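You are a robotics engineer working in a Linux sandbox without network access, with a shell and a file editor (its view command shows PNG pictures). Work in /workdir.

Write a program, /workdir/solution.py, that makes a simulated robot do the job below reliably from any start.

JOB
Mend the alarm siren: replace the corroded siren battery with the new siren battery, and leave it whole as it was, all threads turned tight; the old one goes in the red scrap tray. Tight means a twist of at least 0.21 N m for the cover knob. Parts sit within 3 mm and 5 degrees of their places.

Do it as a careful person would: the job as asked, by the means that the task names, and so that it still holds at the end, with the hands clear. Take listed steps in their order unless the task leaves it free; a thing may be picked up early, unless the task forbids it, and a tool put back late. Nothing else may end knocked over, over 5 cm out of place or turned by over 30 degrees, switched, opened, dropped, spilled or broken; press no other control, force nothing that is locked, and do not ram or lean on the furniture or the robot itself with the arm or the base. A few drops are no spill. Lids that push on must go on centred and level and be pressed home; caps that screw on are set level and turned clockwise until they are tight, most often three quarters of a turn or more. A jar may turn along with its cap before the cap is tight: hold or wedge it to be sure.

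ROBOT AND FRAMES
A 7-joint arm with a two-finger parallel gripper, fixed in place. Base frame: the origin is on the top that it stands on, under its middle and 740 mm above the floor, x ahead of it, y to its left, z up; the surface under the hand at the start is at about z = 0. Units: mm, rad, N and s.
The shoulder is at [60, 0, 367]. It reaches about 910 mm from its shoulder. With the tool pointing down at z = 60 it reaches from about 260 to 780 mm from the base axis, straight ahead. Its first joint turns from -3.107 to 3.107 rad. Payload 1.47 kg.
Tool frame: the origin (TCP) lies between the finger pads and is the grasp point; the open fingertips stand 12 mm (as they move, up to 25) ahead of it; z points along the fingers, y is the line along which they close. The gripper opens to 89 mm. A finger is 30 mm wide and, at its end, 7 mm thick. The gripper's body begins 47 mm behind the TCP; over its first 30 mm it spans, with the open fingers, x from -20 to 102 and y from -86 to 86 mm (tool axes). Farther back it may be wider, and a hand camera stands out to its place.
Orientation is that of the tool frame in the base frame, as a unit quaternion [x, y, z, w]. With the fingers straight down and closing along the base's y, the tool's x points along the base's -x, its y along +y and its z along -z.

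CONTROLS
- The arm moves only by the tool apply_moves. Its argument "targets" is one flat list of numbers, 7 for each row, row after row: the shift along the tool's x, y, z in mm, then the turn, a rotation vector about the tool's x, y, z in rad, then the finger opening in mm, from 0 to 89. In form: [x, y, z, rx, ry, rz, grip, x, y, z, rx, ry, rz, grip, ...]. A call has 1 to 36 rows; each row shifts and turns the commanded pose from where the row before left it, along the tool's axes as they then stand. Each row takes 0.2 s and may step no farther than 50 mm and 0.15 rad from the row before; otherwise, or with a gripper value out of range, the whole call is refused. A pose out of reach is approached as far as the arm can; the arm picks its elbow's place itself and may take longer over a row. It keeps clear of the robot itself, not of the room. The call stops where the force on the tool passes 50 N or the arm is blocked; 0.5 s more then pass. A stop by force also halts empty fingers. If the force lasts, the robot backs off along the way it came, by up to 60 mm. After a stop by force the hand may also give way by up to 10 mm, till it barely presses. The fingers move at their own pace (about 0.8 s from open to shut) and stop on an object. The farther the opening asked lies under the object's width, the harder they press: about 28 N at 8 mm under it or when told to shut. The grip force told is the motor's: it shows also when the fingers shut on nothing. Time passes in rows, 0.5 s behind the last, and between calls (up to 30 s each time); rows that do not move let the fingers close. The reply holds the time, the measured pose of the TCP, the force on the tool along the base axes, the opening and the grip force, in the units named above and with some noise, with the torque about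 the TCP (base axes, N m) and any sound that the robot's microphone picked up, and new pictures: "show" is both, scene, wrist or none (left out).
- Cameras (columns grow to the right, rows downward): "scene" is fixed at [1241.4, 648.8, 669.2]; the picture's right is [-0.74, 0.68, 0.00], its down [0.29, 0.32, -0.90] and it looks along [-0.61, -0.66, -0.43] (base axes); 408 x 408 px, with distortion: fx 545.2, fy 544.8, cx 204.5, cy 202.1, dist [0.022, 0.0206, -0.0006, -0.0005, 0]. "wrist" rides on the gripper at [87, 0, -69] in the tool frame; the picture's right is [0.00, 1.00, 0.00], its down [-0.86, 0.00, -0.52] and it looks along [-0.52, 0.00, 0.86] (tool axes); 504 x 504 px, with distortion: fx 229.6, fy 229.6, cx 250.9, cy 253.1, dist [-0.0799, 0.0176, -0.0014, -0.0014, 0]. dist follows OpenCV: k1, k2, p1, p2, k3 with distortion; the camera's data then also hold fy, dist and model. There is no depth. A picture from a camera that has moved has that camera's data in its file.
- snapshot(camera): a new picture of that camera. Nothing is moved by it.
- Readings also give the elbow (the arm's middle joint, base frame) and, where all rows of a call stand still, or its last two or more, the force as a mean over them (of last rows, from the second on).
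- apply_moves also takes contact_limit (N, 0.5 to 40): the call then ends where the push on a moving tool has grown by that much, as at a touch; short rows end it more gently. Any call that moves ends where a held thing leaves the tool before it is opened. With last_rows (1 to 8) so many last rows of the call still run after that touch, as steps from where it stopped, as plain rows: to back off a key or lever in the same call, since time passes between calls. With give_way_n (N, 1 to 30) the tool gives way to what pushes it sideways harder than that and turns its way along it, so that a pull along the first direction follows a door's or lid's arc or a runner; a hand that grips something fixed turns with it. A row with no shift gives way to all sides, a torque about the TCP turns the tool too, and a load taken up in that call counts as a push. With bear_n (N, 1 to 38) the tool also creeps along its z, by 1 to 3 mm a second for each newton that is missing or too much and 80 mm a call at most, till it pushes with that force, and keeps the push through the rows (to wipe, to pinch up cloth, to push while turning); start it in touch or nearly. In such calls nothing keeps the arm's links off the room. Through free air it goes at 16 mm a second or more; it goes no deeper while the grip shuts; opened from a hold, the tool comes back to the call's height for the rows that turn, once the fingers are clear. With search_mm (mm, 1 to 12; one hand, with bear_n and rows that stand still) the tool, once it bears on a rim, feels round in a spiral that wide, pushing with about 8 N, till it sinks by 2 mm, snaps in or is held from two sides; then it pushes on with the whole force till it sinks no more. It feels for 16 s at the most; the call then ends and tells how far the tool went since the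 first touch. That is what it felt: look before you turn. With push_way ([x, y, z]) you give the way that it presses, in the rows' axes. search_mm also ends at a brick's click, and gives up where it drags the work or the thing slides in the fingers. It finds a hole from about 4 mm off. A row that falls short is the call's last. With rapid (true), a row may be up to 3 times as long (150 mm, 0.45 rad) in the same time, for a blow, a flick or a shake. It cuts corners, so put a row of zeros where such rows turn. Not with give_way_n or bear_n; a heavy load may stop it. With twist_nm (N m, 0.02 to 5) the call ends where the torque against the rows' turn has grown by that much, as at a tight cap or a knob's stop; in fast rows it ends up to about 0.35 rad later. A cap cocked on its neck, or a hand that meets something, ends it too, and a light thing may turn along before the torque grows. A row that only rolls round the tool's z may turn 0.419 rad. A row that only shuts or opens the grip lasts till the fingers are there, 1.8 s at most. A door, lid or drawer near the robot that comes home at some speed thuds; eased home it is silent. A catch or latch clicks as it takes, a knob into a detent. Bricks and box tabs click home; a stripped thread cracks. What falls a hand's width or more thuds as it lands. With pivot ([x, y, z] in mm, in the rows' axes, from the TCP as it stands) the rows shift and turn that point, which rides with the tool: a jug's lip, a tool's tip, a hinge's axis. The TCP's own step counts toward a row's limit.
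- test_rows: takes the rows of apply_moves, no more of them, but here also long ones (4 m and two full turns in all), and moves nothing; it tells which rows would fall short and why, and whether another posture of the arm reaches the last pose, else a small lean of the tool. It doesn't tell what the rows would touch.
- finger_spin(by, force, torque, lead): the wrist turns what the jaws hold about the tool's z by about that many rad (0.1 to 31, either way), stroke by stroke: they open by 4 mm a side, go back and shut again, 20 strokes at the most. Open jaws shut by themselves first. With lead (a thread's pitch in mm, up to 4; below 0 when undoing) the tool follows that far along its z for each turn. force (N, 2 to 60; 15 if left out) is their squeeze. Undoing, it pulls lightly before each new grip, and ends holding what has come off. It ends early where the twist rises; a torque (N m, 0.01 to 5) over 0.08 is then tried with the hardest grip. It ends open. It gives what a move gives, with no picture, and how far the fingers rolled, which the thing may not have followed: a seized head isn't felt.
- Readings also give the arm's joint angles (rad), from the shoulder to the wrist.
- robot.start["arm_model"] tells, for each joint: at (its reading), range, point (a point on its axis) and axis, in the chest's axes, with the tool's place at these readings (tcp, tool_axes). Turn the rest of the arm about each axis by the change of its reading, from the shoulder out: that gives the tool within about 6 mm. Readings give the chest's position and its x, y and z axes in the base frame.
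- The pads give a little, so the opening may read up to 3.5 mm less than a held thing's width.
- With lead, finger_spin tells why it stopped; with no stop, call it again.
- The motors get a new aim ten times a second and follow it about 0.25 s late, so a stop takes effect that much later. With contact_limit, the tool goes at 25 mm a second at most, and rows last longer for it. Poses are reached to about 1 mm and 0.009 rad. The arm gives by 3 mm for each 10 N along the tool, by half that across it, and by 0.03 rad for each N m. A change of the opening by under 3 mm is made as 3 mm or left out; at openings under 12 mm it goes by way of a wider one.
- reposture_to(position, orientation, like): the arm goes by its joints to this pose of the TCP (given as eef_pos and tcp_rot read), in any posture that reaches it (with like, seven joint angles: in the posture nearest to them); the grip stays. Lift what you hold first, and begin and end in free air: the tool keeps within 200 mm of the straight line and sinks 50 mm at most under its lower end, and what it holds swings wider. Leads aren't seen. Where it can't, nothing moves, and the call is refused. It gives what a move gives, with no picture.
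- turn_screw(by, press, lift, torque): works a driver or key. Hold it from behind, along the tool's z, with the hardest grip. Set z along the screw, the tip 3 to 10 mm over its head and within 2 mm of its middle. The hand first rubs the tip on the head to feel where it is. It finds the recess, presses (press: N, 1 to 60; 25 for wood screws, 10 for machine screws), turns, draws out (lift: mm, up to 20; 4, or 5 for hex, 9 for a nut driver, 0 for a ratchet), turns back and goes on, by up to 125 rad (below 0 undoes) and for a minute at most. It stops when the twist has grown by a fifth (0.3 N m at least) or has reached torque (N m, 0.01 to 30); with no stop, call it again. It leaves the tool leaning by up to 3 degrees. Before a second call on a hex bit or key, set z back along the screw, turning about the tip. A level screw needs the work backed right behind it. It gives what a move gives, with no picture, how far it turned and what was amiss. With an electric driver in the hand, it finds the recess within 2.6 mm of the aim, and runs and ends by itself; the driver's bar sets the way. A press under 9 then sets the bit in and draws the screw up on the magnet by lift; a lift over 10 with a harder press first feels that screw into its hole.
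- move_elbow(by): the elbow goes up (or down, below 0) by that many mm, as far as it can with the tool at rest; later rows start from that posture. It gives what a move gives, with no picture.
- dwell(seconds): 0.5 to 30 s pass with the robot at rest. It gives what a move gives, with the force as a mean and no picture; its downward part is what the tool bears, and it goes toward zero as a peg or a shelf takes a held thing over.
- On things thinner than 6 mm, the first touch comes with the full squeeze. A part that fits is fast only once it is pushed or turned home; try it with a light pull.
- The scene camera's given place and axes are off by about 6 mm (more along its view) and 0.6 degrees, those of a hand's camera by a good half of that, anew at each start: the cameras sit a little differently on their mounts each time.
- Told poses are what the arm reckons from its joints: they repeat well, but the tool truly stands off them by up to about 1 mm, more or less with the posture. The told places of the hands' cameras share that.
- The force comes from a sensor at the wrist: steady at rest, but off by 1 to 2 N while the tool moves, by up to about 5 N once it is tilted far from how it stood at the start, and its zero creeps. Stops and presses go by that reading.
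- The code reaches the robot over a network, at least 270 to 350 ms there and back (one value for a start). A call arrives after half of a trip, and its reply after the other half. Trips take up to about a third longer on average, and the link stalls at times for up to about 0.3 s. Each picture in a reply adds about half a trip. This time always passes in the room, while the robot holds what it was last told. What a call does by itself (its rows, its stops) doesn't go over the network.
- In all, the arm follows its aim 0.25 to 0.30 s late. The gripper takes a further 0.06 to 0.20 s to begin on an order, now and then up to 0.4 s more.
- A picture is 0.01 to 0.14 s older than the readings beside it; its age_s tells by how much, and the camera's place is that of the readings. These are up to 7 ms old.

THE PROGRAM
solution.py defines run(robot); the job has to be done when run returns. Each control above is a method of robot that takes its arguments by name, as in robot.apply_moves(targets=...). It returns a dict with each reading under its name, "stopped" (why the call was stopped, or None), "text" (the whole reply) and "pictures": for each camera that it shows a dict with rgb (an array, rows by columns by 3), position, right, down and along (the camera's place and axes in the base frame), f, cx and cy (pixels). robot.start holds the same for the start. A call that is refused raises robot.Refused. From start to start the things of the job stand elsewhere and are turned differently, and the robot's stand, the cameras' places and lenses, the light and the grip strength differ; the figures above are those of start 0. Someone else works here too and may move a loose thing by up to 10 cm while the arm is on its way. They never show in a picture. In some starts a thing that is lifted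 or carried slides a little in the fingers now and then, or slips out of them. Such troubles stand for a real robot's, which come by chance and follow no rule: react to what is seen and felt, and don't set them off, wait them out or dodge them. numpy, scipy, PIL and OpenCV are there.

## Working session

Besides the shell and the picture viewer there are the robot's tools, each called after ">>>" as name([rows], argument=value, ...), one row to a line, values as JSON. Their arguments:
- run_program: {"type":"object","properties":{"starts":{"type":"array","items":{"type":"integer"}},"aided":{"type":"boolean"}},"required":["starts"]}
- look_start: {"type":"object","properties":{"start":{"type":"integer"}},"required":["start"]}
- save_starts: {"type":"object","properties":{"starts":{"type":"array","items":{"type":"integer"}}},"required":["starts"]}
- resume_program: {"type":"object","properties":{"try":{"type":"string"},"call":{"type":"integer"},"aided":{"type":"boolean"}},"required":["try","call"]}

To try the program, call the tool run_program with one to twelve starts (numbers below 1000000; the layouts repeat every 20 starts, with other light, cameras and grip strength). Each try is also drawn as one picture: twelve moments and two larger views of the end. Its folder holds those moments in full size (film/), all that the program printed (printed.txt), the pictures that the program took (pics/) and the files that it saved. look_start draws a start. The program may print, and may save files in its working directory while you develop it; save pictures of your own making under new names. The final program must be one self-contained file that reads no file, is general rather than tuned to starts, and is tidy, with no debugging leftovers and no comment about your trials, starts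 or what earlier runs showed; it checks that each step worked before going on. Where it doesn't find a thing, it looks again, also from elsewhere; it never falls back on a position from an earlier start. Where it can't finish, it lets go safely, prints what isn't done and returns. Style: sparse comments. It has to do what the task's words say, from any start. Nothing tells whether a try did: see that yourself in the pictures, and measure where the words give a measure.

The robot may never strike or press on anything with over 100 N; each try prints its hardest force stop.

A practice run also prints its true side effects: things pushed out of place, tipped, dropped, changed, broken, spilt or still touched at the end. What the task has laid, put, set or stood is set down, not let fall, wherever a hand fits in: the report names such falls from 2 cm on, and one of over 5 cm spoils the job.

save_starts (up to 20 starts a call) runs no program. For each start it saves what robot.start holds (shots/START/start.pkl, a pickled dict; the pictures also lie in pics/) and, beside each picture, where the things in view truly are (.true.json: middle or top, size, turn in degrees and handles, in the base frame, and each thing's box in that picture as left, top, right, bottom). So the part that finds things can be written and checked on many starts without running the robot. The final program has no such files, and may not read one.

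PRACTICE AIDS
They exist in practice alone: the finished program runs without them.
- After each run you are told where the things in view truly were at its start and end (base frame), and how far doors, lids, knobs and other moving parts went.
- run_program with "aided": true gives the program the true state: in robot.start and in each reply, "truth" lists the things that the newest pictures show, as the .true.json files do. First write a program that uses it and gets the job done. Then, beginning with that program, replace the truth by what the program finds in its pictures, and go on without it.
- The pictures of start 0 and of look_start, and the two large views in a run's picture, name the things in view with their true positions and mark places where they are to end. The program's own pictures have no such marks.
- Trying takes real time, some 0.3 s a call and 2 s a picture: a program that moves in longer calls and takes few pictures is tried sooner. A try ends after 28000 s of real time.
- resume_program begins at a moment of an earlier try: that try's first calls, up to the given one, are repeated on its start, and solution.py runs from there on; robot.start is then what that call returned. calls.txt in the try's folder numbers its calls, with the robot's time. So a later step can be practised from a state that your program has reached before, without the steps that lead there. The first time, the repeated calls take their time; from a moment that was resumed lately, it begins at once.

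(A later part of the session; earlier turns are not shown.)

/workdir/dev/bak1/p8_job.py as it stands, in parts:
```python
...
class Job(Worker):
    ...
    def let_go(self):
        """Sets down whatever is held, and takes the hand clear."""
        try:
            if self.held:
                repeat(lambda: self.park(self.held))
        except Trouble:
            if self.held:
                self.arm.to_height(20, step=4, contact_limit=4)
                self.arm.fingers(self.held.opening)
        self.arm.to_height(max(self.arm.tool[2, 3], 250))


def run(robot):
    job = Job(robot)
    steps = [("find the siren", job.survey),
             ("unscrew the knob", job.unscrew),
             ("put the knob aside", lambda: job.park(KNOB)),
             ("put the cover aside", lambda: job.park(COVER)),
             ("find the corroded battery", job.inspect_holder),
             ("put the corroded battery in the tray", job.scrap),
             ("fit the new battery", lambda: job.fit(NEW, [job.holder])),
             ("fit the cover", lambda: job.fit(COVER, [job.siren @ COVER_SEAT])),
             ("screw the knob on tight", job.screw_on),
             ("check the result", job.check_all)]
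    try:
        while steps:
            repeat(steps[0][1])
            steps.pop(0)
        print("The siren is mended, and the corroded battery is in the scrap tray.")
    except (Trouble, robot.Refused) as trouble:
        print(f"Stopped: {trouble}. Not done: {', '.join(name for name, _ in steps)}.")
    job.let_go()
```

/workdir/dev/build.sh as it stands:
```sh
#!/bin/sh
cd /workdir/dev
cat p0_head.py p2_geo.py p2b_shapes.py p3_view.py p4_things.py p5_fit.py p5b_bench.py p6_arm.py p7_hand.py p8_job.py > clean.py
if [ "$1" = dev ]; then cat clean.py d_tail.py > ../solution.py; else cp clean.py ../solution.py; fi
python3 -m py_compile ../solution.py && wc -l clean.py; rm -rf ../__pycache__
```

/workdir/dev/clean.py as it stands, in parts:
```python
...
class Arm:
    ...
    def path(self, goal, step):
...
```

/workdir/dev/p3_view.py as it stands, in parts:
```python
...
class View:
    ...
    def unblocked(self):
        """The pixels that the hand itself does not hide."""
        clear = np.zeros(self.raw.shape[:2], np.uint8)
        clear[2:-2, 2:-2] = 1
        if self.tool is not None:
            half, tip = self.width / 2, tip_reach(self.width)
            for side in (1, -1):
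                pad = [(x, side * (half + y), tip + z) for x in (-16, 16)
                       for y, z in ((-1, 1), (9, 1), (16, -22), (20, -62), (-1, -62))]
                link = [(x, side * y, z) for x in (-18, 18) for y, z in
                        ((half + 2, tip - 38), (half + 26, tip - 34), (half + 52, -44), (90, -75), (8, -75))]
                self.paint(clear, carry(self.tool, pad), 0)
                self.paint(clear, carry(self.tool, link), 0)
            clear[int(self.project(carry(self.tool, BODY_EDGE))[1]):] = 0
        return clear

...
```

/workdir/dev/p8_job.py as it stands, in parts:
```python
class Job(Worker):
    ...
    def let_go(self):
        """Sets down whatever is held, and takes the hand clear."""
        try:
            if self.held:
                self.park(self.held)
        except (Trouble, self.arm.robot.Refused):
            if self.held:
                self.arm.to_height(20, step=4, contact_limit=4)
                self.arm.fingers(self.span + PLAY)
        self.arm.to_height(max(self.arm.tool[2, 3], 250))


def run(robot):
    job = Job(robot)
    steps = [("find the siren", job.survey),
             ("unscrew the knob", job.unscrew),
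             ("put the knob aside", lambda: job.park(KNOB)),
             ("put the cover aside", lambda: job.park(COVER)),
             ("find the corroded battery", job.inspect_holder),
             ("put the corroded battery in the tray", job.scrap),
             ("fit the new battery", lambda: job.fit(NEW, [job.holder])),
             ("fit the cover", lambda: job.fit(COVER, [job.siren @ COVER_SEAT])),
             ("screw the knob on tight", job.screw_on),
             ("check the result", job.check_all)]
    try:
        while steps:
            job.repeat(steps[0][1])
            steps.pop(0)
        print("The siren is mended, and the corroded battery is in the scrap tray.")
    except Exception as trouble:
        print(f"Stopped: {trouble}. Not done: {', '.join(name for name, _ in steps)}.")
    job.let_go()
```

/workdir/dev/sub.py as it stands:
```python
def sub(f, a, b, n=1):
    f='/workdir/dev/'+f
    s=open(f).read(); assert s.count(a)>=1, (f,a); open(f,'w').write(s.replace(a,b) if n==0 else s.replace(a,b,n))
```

>>> run_program(starts=[521,532], aided=true)

```text
start 521: the program ran to its end; ended at 757 s after 213 calls; force stops 0; side effects: none; picture: runs/040_start521/film.png
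truly, at the start (base frame, mm): new siren battery middle [556.0, -71.0, 22.0], turned -150.0 degrees; siren cover middle [450.0, -260.0, 59.0], turned 180.0 degrees; cover knob middle [388.0, -260.0, 85.0], turned 180.0 degrees; scrap top [722.0, -236.0, 4.0], turned 15.0 degrees; leaflet middle [521.0, -519.0, 133.0], turned -163.0 degrees
truly, at the end (base frame, mm): siren cover middle [450.0, -261.0, 59.0], turned 180.0 degrees; cover knob middle [388.0, -260.0, 85.0], turned -9.0 degrees; corroded siren battery middle [724.0, -236.0, 26.0], turned -109.0 degrees; scrap top [722.0, -236.0, 4.0], turned 15.0 degrees; red scrap tray middle [722.0, -236.0, 15.0], turned 15.0 degrees; leaflet middle [521.0, -519.0, 133.0], turned -163.0 degrees
spot siren cover [396. -40.   0.]
spot cover knob [ 232. -296.    0.]
FORCED spot on the battery
Trying again: the hand met something on its way.
spot siren cover [ 120. -416.    0.]
knob height 0.5079561835524515
The siren is mended, and the corroded battery is in the scrap tray.

start 532: the program ran to its end; ended at 339 s after 94 calls; force stops 0; side effects: none; picture: runs/040_start532/film.png
truly, at the start (base frame, mm): new siren battery middle [536.0, -34.0, 22.0], turned -80.0 degrees; siren cover middle [400.0, -210.0, 59.0], turned 180.0 degrees; cover knob middle [338.0, -210.0, 85.0], turned 180.0 degrees; scrap top [740.0, -210.0, 4.0], turned 180.0 degrees; leaflet middle [345.0, -433.0, 133.0], turned 166.0 degrees
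truly, at the end (base frame, mm): siren cover middle [534.0, -6.0, 43.0], turned -180.0 degrees; cover knob middle [399.0, -64.0, 9.0], turned 152.0 degrees; corroded siren battery middle [732.0, -209.0, 26.0], turned -107.0 degrees; scrap top [740.0, -210.0, 4.0], turned 180.0 degrees; red scrap tray middle [740.0, -210.0, 15.0], turned 180.0 degrees
spot siren cover [392.  60.   0.]
spot cover knob [400. -64.   0.]
FORCED spot on the battery
Traceback (most recent call last):
  File "solution.py", line 1383, in run
    try: _run(r)
         ~~~~^^^
  File "solution.py", line 1324, in run
    job.repeat(steps[0][1])
    ~~~~~~~~~~^^^^^^^^^^^^^
  File "solution.py", line 1124, in repeat
    return step()
  File "solution.py", line 1318, in <lambda>
    ("fit the new battery", lambda: job.fit(NEW, [job.holder])),
                                    ~~~~~~~^^^^^^^^^^^^^^^^^^^
  File "solution.py", line 1169, in fit
    self.take(thing, goals)
    ~~~~~~~~~^^^^^^^^^^^^^^
  File "solution.py", line 954, in take
    self.straddle(thing, goals, grips)
    ~~~~~~~~~~~~~^^^^^^^^^^^^^^^^^^^^^
  File "solution.py", line 925, in straddle
    grip = self.choose_grip(thing, grips or thing.grips, goals)
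  File "solution.py", line 917, in choose_grip
    return min(grips, key=lambda grip: np.linalg.norm(grip[:2, 3]) + sum(
  File "solution.py", line 919, in <lambda>
    for places in ([self.place[thing]], goals)))
                    ~~~~~~~~~~^^^^^^^
KeyError: <<run_path>.Thing object at 0x7fceab754cd0>
```

```bash
cd /workdir/dev; cat > /tmp/ed.py <<'E'
import sys; sys.path.insert(0,'/workdir/dev')
from sub import sub
sub('p3_view.py','''                link = [(x, side * y, z) for x in (-18, 18)
                        for y, z in ((half + 2, tip - 38), (half + 26, tip - 34), (half + 52, -44), (90, -75), (8, -75))]
''','''                link = [(x, side * y, z) for x in (-18, 18) for y, z in
                        ((half + 2, tip - 38), (half + 26, tip - 34), (half + 52, -44), (90, -75), (8, -75))]
''')
sub('p8_job.py','    except (Trouble, robot.Refused) as trouble:\n','    except Exception as trouble:\n')
sub('p8_job.py','''        except Trouble:
            if self.held:''','''        except (Trouble, self.arm.robot.Refused):
            if self.held:''')
E
python3 /tmp/ed.py; ./build.sh; awk 'length>120{print FILENAME": "FNR": "length}' p*.py; cmp clean.py ../solution.py && echo same; cp clean.py /tmp/cand1.py
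```

```text
1329 clean.py
same
```

>>> run_program(starts=[3000,3001,3002,3003,3004,3005,3006,3007,3008,3010,3012,3015])

```text
start 3000: the program ran to its end; ended at 738 s after 205 calls; force stops 0; side effects: none; picture: runs/041_start3000/film.png
truly, at the start (base frame, mm): new siren battery middle [597.0, -183.0, 22.0], turned -51.0 degrees; siren cover middle [400.0, -210.0, 59.0], turned 180.0 degrees; cover knob middle [338.0, -210.0, 85.0], turned 180.0 degrees; scrap top [740.0, -210.0, 4.0], turned 180.0 degrees
truly, at the end (base frame, mm): siren cover middle [400.0, -210.0, 59.0], turned -180.0 degrees; cover knob middle [338.0, -210.0, 85.0], turned 123.0 degrees; corroded siren battery middle [732.0, -208.0, 26.0], turned -107.0 degrees; scrap top [740.0, -210.0, 4.0], turned 180.0 degrees; red scrap tray middle [740.0, -210.0, 15.0], turned 180.0 degrees
The siren is mended, and the corroded battery is in the scrap tray.

start 3001: the program ran to its end; ended at 814 s after 232 calls; force stops 0; side effects: none; picture: runs/041_start3001/film.png
truly, at the start (base frame, mm): new siren battery middle [556.0, -71.0, 22.0], turned -150.0 degrees; siren cover middle [450.0, -260.0, 59.0], turned 180.0 degrees; cover knob middle [388.0, -260.0, 85.0], turned 180.0 degrees; scrap top [722.0, -236.0, 4.0], turned 15.0 degrees; leaflet middle [521.0, -519.0, 133.0], turned -163.0 degrees
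truly, at the end (base frame, mm): siren cover middle [450.0, -260.0, 59.0], turned -180.0 degrees; cover knob middle [388.0, -260.0, 85.0], turned 0.0 degrees; corroded siren battery middle [723.0, -236.0, 26.0], turned -110.0 degrees; scrap top [722.0, -236.0, 4.0], turned 15.0 degrees; red scrap tray middle [722.0, -236.0, 15.0], turned 15.0 degrees; leaflet middle [521.0, -519.0, 133.0], turned -163.0 degrees
Trying again: the cover knob slipped out of the fingers.
Trying again: the new battery slipped out of the fingers.
The siren is mended, and the corroded battery is in the scrap tray.

start 3002: the program ran to its end; ended at 822 s after 223 calls; force stops 0; side effects: none; picture: runs/041_start3002/film.png
truly, at the start (base frame, mm): new siren battery middle [555.0, -166.0, 22.0], turned -170.0 degrees; siren cover middle [250.0, -310.0, 59.0], turned 180.0 degrees; cover knob middle [188.0, -310.0, 85.0], turned 180.0 degrees; scrap top [481.0, -325.0, 4.0], turned 67.0 degrees; red scrap tray middle [481.0, -325.0, 15.0], turned 67.0 degrees
truly, at the end (base frame, mm): siren cover middle [250.0, -309.0, 59.0], turned 180.0 degrees; cover knob middle [188.0, -310.0, 85.0], turned -54.0 degrees; corroded siren battery middle [480.0, -328.0, 26.0], turned -172.0 degrees; scrap top [481.0, -325.0, 4.0], turned 67.0 degrees; red scrap tray middle [481.0, -325.0, 15.0], turned 67.0 degrees; leaflet middle [361.0, -628.0, 133.0], turned 179.0 degrees
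The siren is mended, and the corroded battery is in the scrap tray.

start 3003: the program ran to its end; ended at 707 s after 189 calls; force stops 0; side effects: none; picture: runs/041_start3003/film.png
truly, at the start (base frame, mm): new siren battery middle [186.0, 508.0, 22.0], turned 137.0 degrees; siren cover middle [310.0, 350.0, 59.0], turned -90.0 degrees; cover knob middle [310.0, 288.0, 85.0], turned -90.0 degrees; scrap top [257.0, 648.0, 4.0], turned 60.0 degrees; red scrap tray middle [257.0, 648.0, 15.0], turned 60.0 degrees
truly, at the end (base frame, mm): siren cover middle [310.0, 350.0, 59.0], turned -90.0 degrees; cover knob middle [310.0, 288.0, 85.0], turned -110.0 degrees; corroded siren battery middle [260.0, 650.0, 26.0], turned -62.0 degrees; scrap top [257.0, 648.0, 4.0], turned 60.0 degrees; red scrap tray middle [257.0, 648.0, 15.0], turned 60.0 degrees
The siren is mended, and the corroded battery is in the scrap tray.

start 3004: the program ran to its end; ended at 849 s after 241 calls; force stops 0; side effects: none; picture: runs/041_start3004/film.png
truly, at the start (base frame, mm): new siren battery middle [466.0, -180.0, 22.0], turned 98.0 degrees; siren cover middle [250.0, -210.0, 59.0], turned 180.0 degrees; cover knob middle [188.0, -210.0, 85.0], turned 180.0 degrees; scrap top [590.0, -210.0, 4.0], turned 180.0 degrees; red scrap tray middle [590.0, -210.0, 15.0], turned 180.0 degrees; leaflet middle [212.0, -459.0, 133.0], turned -175.0 degrees
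truly, at the end (base frame, mm): siren cover middle [250.0, -210.0, 59.0], turned 180.0 degrees; cover knob middle [188.0, -210.0, 85.0], turned -87.0 degrees; corroded siren battery middle [592.0, -215.0, 26.0], turned -157.0 degrees; scrap top [590.0, -210.0, 4.0], turned 180.0 degrees; red scrap tray middle [590.0, -210.0, 15.0], turned 180.0 degrees
Trying again: the cover knob slipped out of the fingers.
The siren is mended, and the corroded battery is in the scrap tray.

start 3005: the program ran to its end; ended at 685 s after 184 calls; force stops 0; side effects: none; picture: runs/041_start3005/film.png
truly, at the start (base frame, mm): new siren battery middle [433.0, 404.0, 22.0], turned -164.0 degrees; siren cover middle [396.0, 170.0, 59.0], turned -135.0 degrees; cover knob middle [352.0, 126.0, 85.0], turned -135.0 degrees; scrap top [636.0, 410.0, 4.0], turned -135.0 degrees
truly, at the end (base frame, mm): siren cover middle [396.0, 169.0, 59.0], turned -135.0 degrees; cover knob middle [352.0, 126.0, 85.0], turned 122.0 degrees; corroded siren battery middle [633.0, 407.0, 26.0], turned -54.0 degrees; scrap top [636.0, 410.0, 4.0], turned -135.0 degrees; red scrap tray middle [636.0, 410.0, 15.0], turned -135.0 degrees
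The siren is mended, and the corroded battery is in the scrap tray.

start 3006: the program ran to its end; ended at 939 s after 279 calls; force stops 0; side effects: none; picture: runs/041_start3006/film.png
truly, at the start (base frame, mm): new siren battery middle [665.0, -357.0, 22.0], turned 137.0 degrees; siren cover middle [450.0, -310.0, 59.0], turned 180.0 degrees; cover knob middle [388.0, -310.0, 85.0], turned 180.0 degrees; scrap top [790.0, -310.0, 4.0], turned 180.0 degrees; leaflet middle [377.0, -561.0, 133.0], turned 179.0 degrees
truly, at the end (base frame, mm): siren cover middle [450.0, -310.0, 59.0], turned 180.0 degrees; cover knob middle [388.0, -310.0, 85.0], turned -145.0 degrees; corroded siren battery middle [787.0, -309.0, 26.0], turned -113.0 degrees; scrap top [790.0, -310.0, 4.0], turned 180.0 degrees; red scrap tray middle [790.0, -310.0, 15.0], turned 180.0 degrees
Trying again: the cover knob has tipped over.
The siren is mended, and the corroded battery is in the scrap tray.

start 3007: the program ran to its end; ended at 726 s after 215 calls; force stops 0; side effects: none; picture: runs/041_start3007/film.png
truly, at the start (base frame, mm): new siren battery middle [679.0, -276.0, 22.0], turned -118.0 degrees; siren cover middle [450.0, -260.0, 59.0], turned 180.0 degrees; cover knob middle [388.0, -260.0, 85.0], turned 180.0 degrees; scrap top [682.0, -107.0, 4.0], turned -22.0 degrees
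truly, at the end (base frame, mm): siren cover middle [451.0, -260.0, 59.0], turned 180.0 degrees; corroded siren battery middle [683.0, -109.0, 26.0], turned -145.0 degrees; scrap top [682.0, -107.0, 4.0], turned -22.0 degrees; red scrap tray middle [682.0, -107.0, 15.0], turned -22.0 degrees
The siren is mended, and the corroded battery is in the scrap tray.

start 3008: the program ran to its end; ended at 1001 s after 297 calls; force stops 0; side effects: none; picture: runs/041_start3008/film.png
truly, at the start (base frame, mm): new siren battery middle [624.0, -281.0, 22.0], turned 18.0 degrees; siren cover middle [450.0, -310.0, 59.0], turned 180.0 degrees; cover knob middle [388.0, -310.0, 85.0], turned 180.0 degrees; scrap top [790.0, -310.0, 4.0], turned 180.0 degrees; leaflet middle [554.0, -585.0, 133.0], turned 178.0 degrees
truly, at the end (base frame, mm): siren cover middle [450.0, -311.0, 59.0], turned 180.0 degrees; cover knob middle [388.0, -310.0, 85.0], turned 5.0 degrees; corroded siren battery middle [767.0, -300.0, 26.0], turned -112.0 degrees; scrap top [790.0, -310.0, 4.0], turned 180.0 degrees; red scrap tray middle [790.0, -310.0, 15.0], turned 180.0 degrees; leaflet middle [554.0, -585.0, 133.0], turned 178.0 degrees
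Trying again: the new battery has tipped over.
Trying again: the siren cover slipped out of the fingers.
The siren is mended, and the corroded battery is in the scrap tray.

start 3010: the program ran to its end; ended at 956 s after 286 calls; force stops 0; side effects: none; picture: runs/041_start3010/film.png
truly, at the start (base frame, mm): new siren battery middle [490.0, 320.0, 22.0], turned -177.0 degrees; siren cover middle [537.0, 99.0, 59.0], turned -135.0 degrees; cover knob middle [494.0, 55.0, 85.0], turned -135.0 degrees; scrap top [684.0, 321.0, 4.0], turned 51.0 degrees; red scrap tray middle [684.0, 321.0, 15.0], turned 51.0 degrees; leaflet middle [732.0, -47.0, 133.0], turned -130.0 degrees
truly, at the end (base frame, mm): siren cover middle [537.0, 100.0, 59.0], turned -135.0 degrees; cover knob middle [494.0, 55.0, 85.0], turned -88.0 degrees; corroded siren battery middle [686.0, 321.0, 26.0], turned -63.0 degrees; scrap top [684.0, 321.0, 4.0], turned 51.0 degrees; red scrap tray middle [684.0, 321.0, 15.0], turned 51.0 degrees; leaflet middle [732.0, -47.0, 133.0], turned -130.0 degrees
Trying again: the siren cover slipped out of the fingers.
Trying again: the cover knob has tipped over.
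Trying again: the cover knob has tipped over.
The siren is mended, and the corroded battery is in the scrap tray.

start 3012: the program ran to its end; ended at 731 s after 197 calls; force stops 0; side effects: none; picture: runs/041_start3012/film.png
truly, at the start (base frame, mm): new siren battery middle [536.0, -34.0, 22.0], turned -80.0 degrees; siren cover middle [400.0, -210.0, 59.0], turned 180.0 degrees; cover knob middle [338.0, -210.0, 85.0], turned 180.0 degrees; scrap top [740.0, -210.0, 4.0], turned 180.0 degrees; red scrap tray middle [740.0, -210.0, 15.0], turned 180.0 degrees
truly, at the end (base frame, mm): siren cover middle [399.0, -211.0, 59.0], turned 180.0 degrees; cover knob middle [338.0, -210.0, 85.0], turned 123.0 degrees; corroded siren battery middle [734.0, -208.0, 26.0], turned -107.0 degrees; scrap top [740.0, -210.0, 4.0], turned 180.0 degrees; red scrap tray middle [740.0, -210.0, 15.0], turned 180.0 degrees
The siren is mended, and the corroded battery is in the scrap tray.

start 3015: the program ran to its end; ended at 722 s after 195 calls; force stops 0; side effects: none; picture: runs/041_start3015/film.png
truly, at the start (base frame, mm): new siren battery middle [541.0, -76.0, 22.0], turned 137.0 degrees; siren cover middle [300.0, -210.0, 59.0], turned 180.0 degrees; cover knob middle [238.0, -210.0, 85.0], turned -180.0 degrees; scrap top [640.0, -210.0, 4.0], turned -180.0 degrees; leaflet middle [400.0, -432.0, 133.0], turned -174.0 degrees
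truly, at the end (base frame, mm): siren cover middle [300.0, -210.0, 59.0], turned -180.0 degrees; cover knob middle [238.0, -210.0, 85.0], turned 148.0 degrees; corroded siren battery middle [641.0, -215.0, 26.0], turned -155.0 degrees; scrap top [640.0, -210.0, 4.0], turned -180.0 degrees; red scrap tray middle [640.0, -210.0, 15.0], turned -180.0 degrees; leaflet middle [400.0, -432.0, 133.0], turned -174.0 degrees
The siren is mended, and the corroded battery is in the scrap tray.
```

```bash
cd /workdir; cmp solution.py dev/clean.py && echo same; wc -l solution.py; ls runs | tail -15; ls runs/041_start3007 2>/dev/null
```

```text
same
1329 solution.py
039_start515
040_start521
040_start532
041_start3000
041_start3001
041_start3002
041_start3003
041_start3004
041_start3005
041_start3006
041_start3007
041_start3008
041_start3010
041_start3012
041_start3015
calls.txt
film
film.png
pics
printed.txt
solution.py
```

View /workdir/runs/041_start3007/film.png

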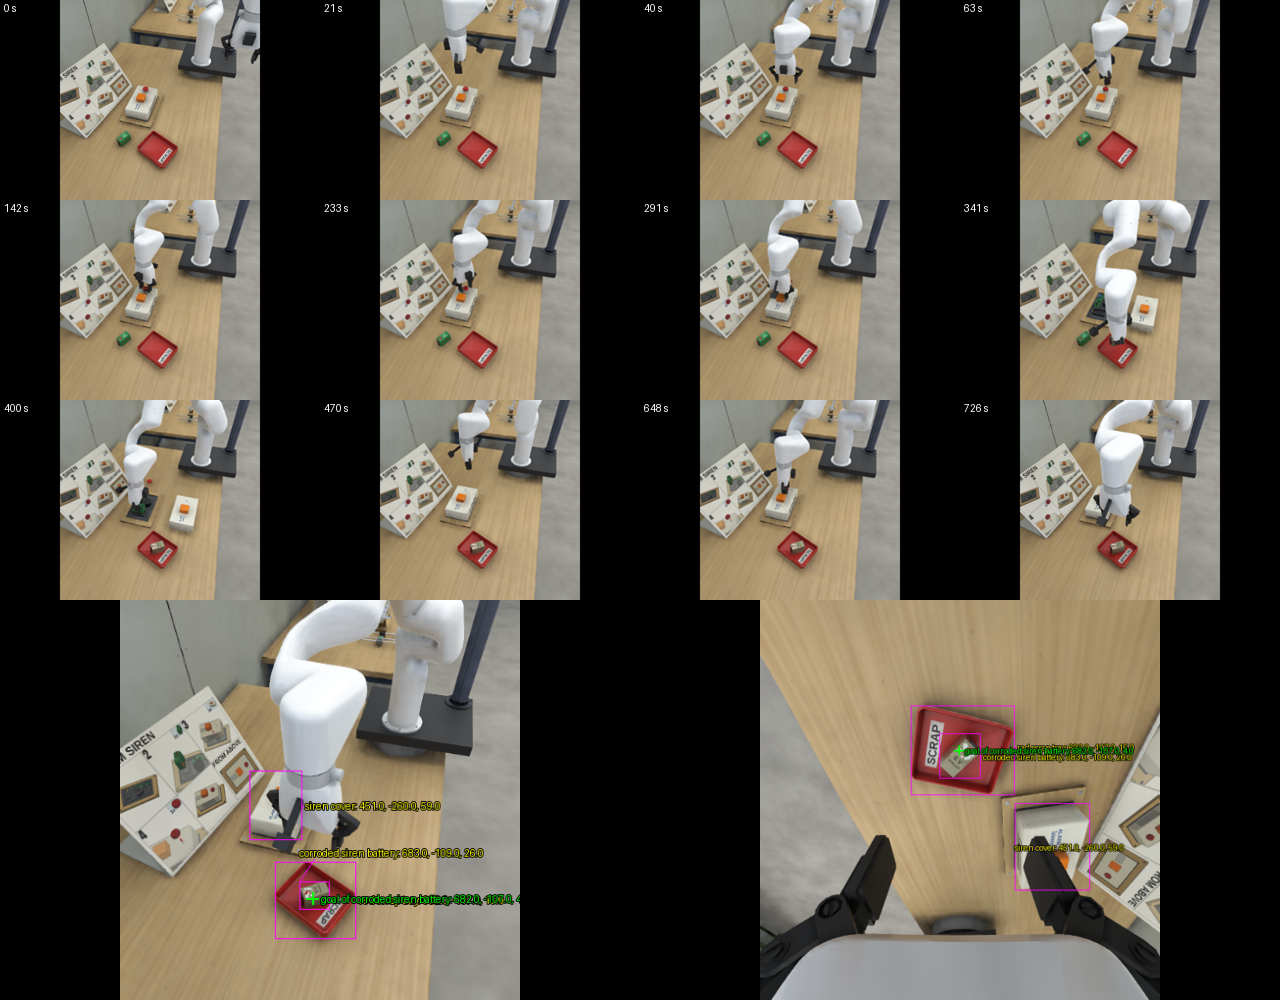

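```bash
cd /workdir; for d in runs/041_*; do echo "== $d"; cat $d/printed.txt; cmp $d/solution.py solution.py; done
```

```text
== runs/041_start3000
The siren is mended, and the corroded battery is in the scrap tray.
== runs/041_start3001
Trying again: the cover knob slipped out of the fingers.
Trying again: the new battery slipped out of the fingers.
The siren is mended, and the corroded battery is in the scrap tray.
== runs/041_start3002
The siren is mended, and the corroded battery is in the scrap tray.
== runs/041_start3003
The siren is mended, and the corroded battery is in the scrap tray.
== runs/041_start3004
Trying again: the cover knob slipped out of the fingers.
The siren is mended, and the corroded battery is in the scrap tray.
== runs/041_start3005
The siren is mended, and the corroded battery is in the scrap tray.
== runs/041_start3006
Trying again: the cover knob has tipped over.
The siren is mended, and the corroded battery is in the scrap tray.
== runs/041_start3007
The siren is mended, and the corroded battery is in the scrap tray.
== runs/041_start3008
Trying again: the new battery has tipped over.
Trying again: the siren cover slipped out of the fingers.
The siren is mended, and the corroded battery is in the scrap tray.
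== runs/041_start3010
Trying again: the siren cover slipped out of the fingers.
Trying again: the cover knob has tipped over.
Trying again: the cover knob has tipped over.
The siren is mended, and the corroded battery is in the scrap tray.
== runs/041_start3012
The siren is mended, and the corroded battery is in the scrap tray.
== runs/041_start3015
The siren is mended, and the corroded battery is in the scrap tray.
```

```bash
cd /workdir; ls runs/041_start3007/pics | grep png | tail -6; tail -14 runs/041_start3007/calls.txt | cut -c1-220
python3 - <<'E'
import glob
from PIL import Image, ImageDraw
runs=sorted(glob.glob('/workdir/runs/041_*'))
W=Image.new('RGB',(4*400,3*400))
for i,r in enumerate(runs):
    p=sorted(glob.glob(r+'/pics/*wrist.png'))
    im=Image.open(p[-2]).convert('RGB').resize((400,400))
    ImageDraw.Draw(im).text((5,5),r[-4:]+' '+p[-2].split('/')[-1],fill=(255,255,0))
    W.paste(im,((i%4)*400,(i//4)*400))
W.save('/tmp/last_views.png')
E
```

```text
236_wrist.png
238_wrist.png
240_wrist.png
242_wrist.png
244_wrist.png
247_wrist.png
202 699.1 s apply_moves
203 700.3 s apply_moves
204 701.3 s apply_moves
205 703.9 s apply_moves
206 704.9 s apply_moves
207 708.2 s apply_moves
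208 709.2 s apply_moves
209 712.6 s apply_moves
210 713.6 s apply_moves
211 717.0 s apply_moves
212 718.0 s apply_moves
213 723.2 s apply_moves
214 724.2 s apply_moves
215 725.9 s apply_moves
```

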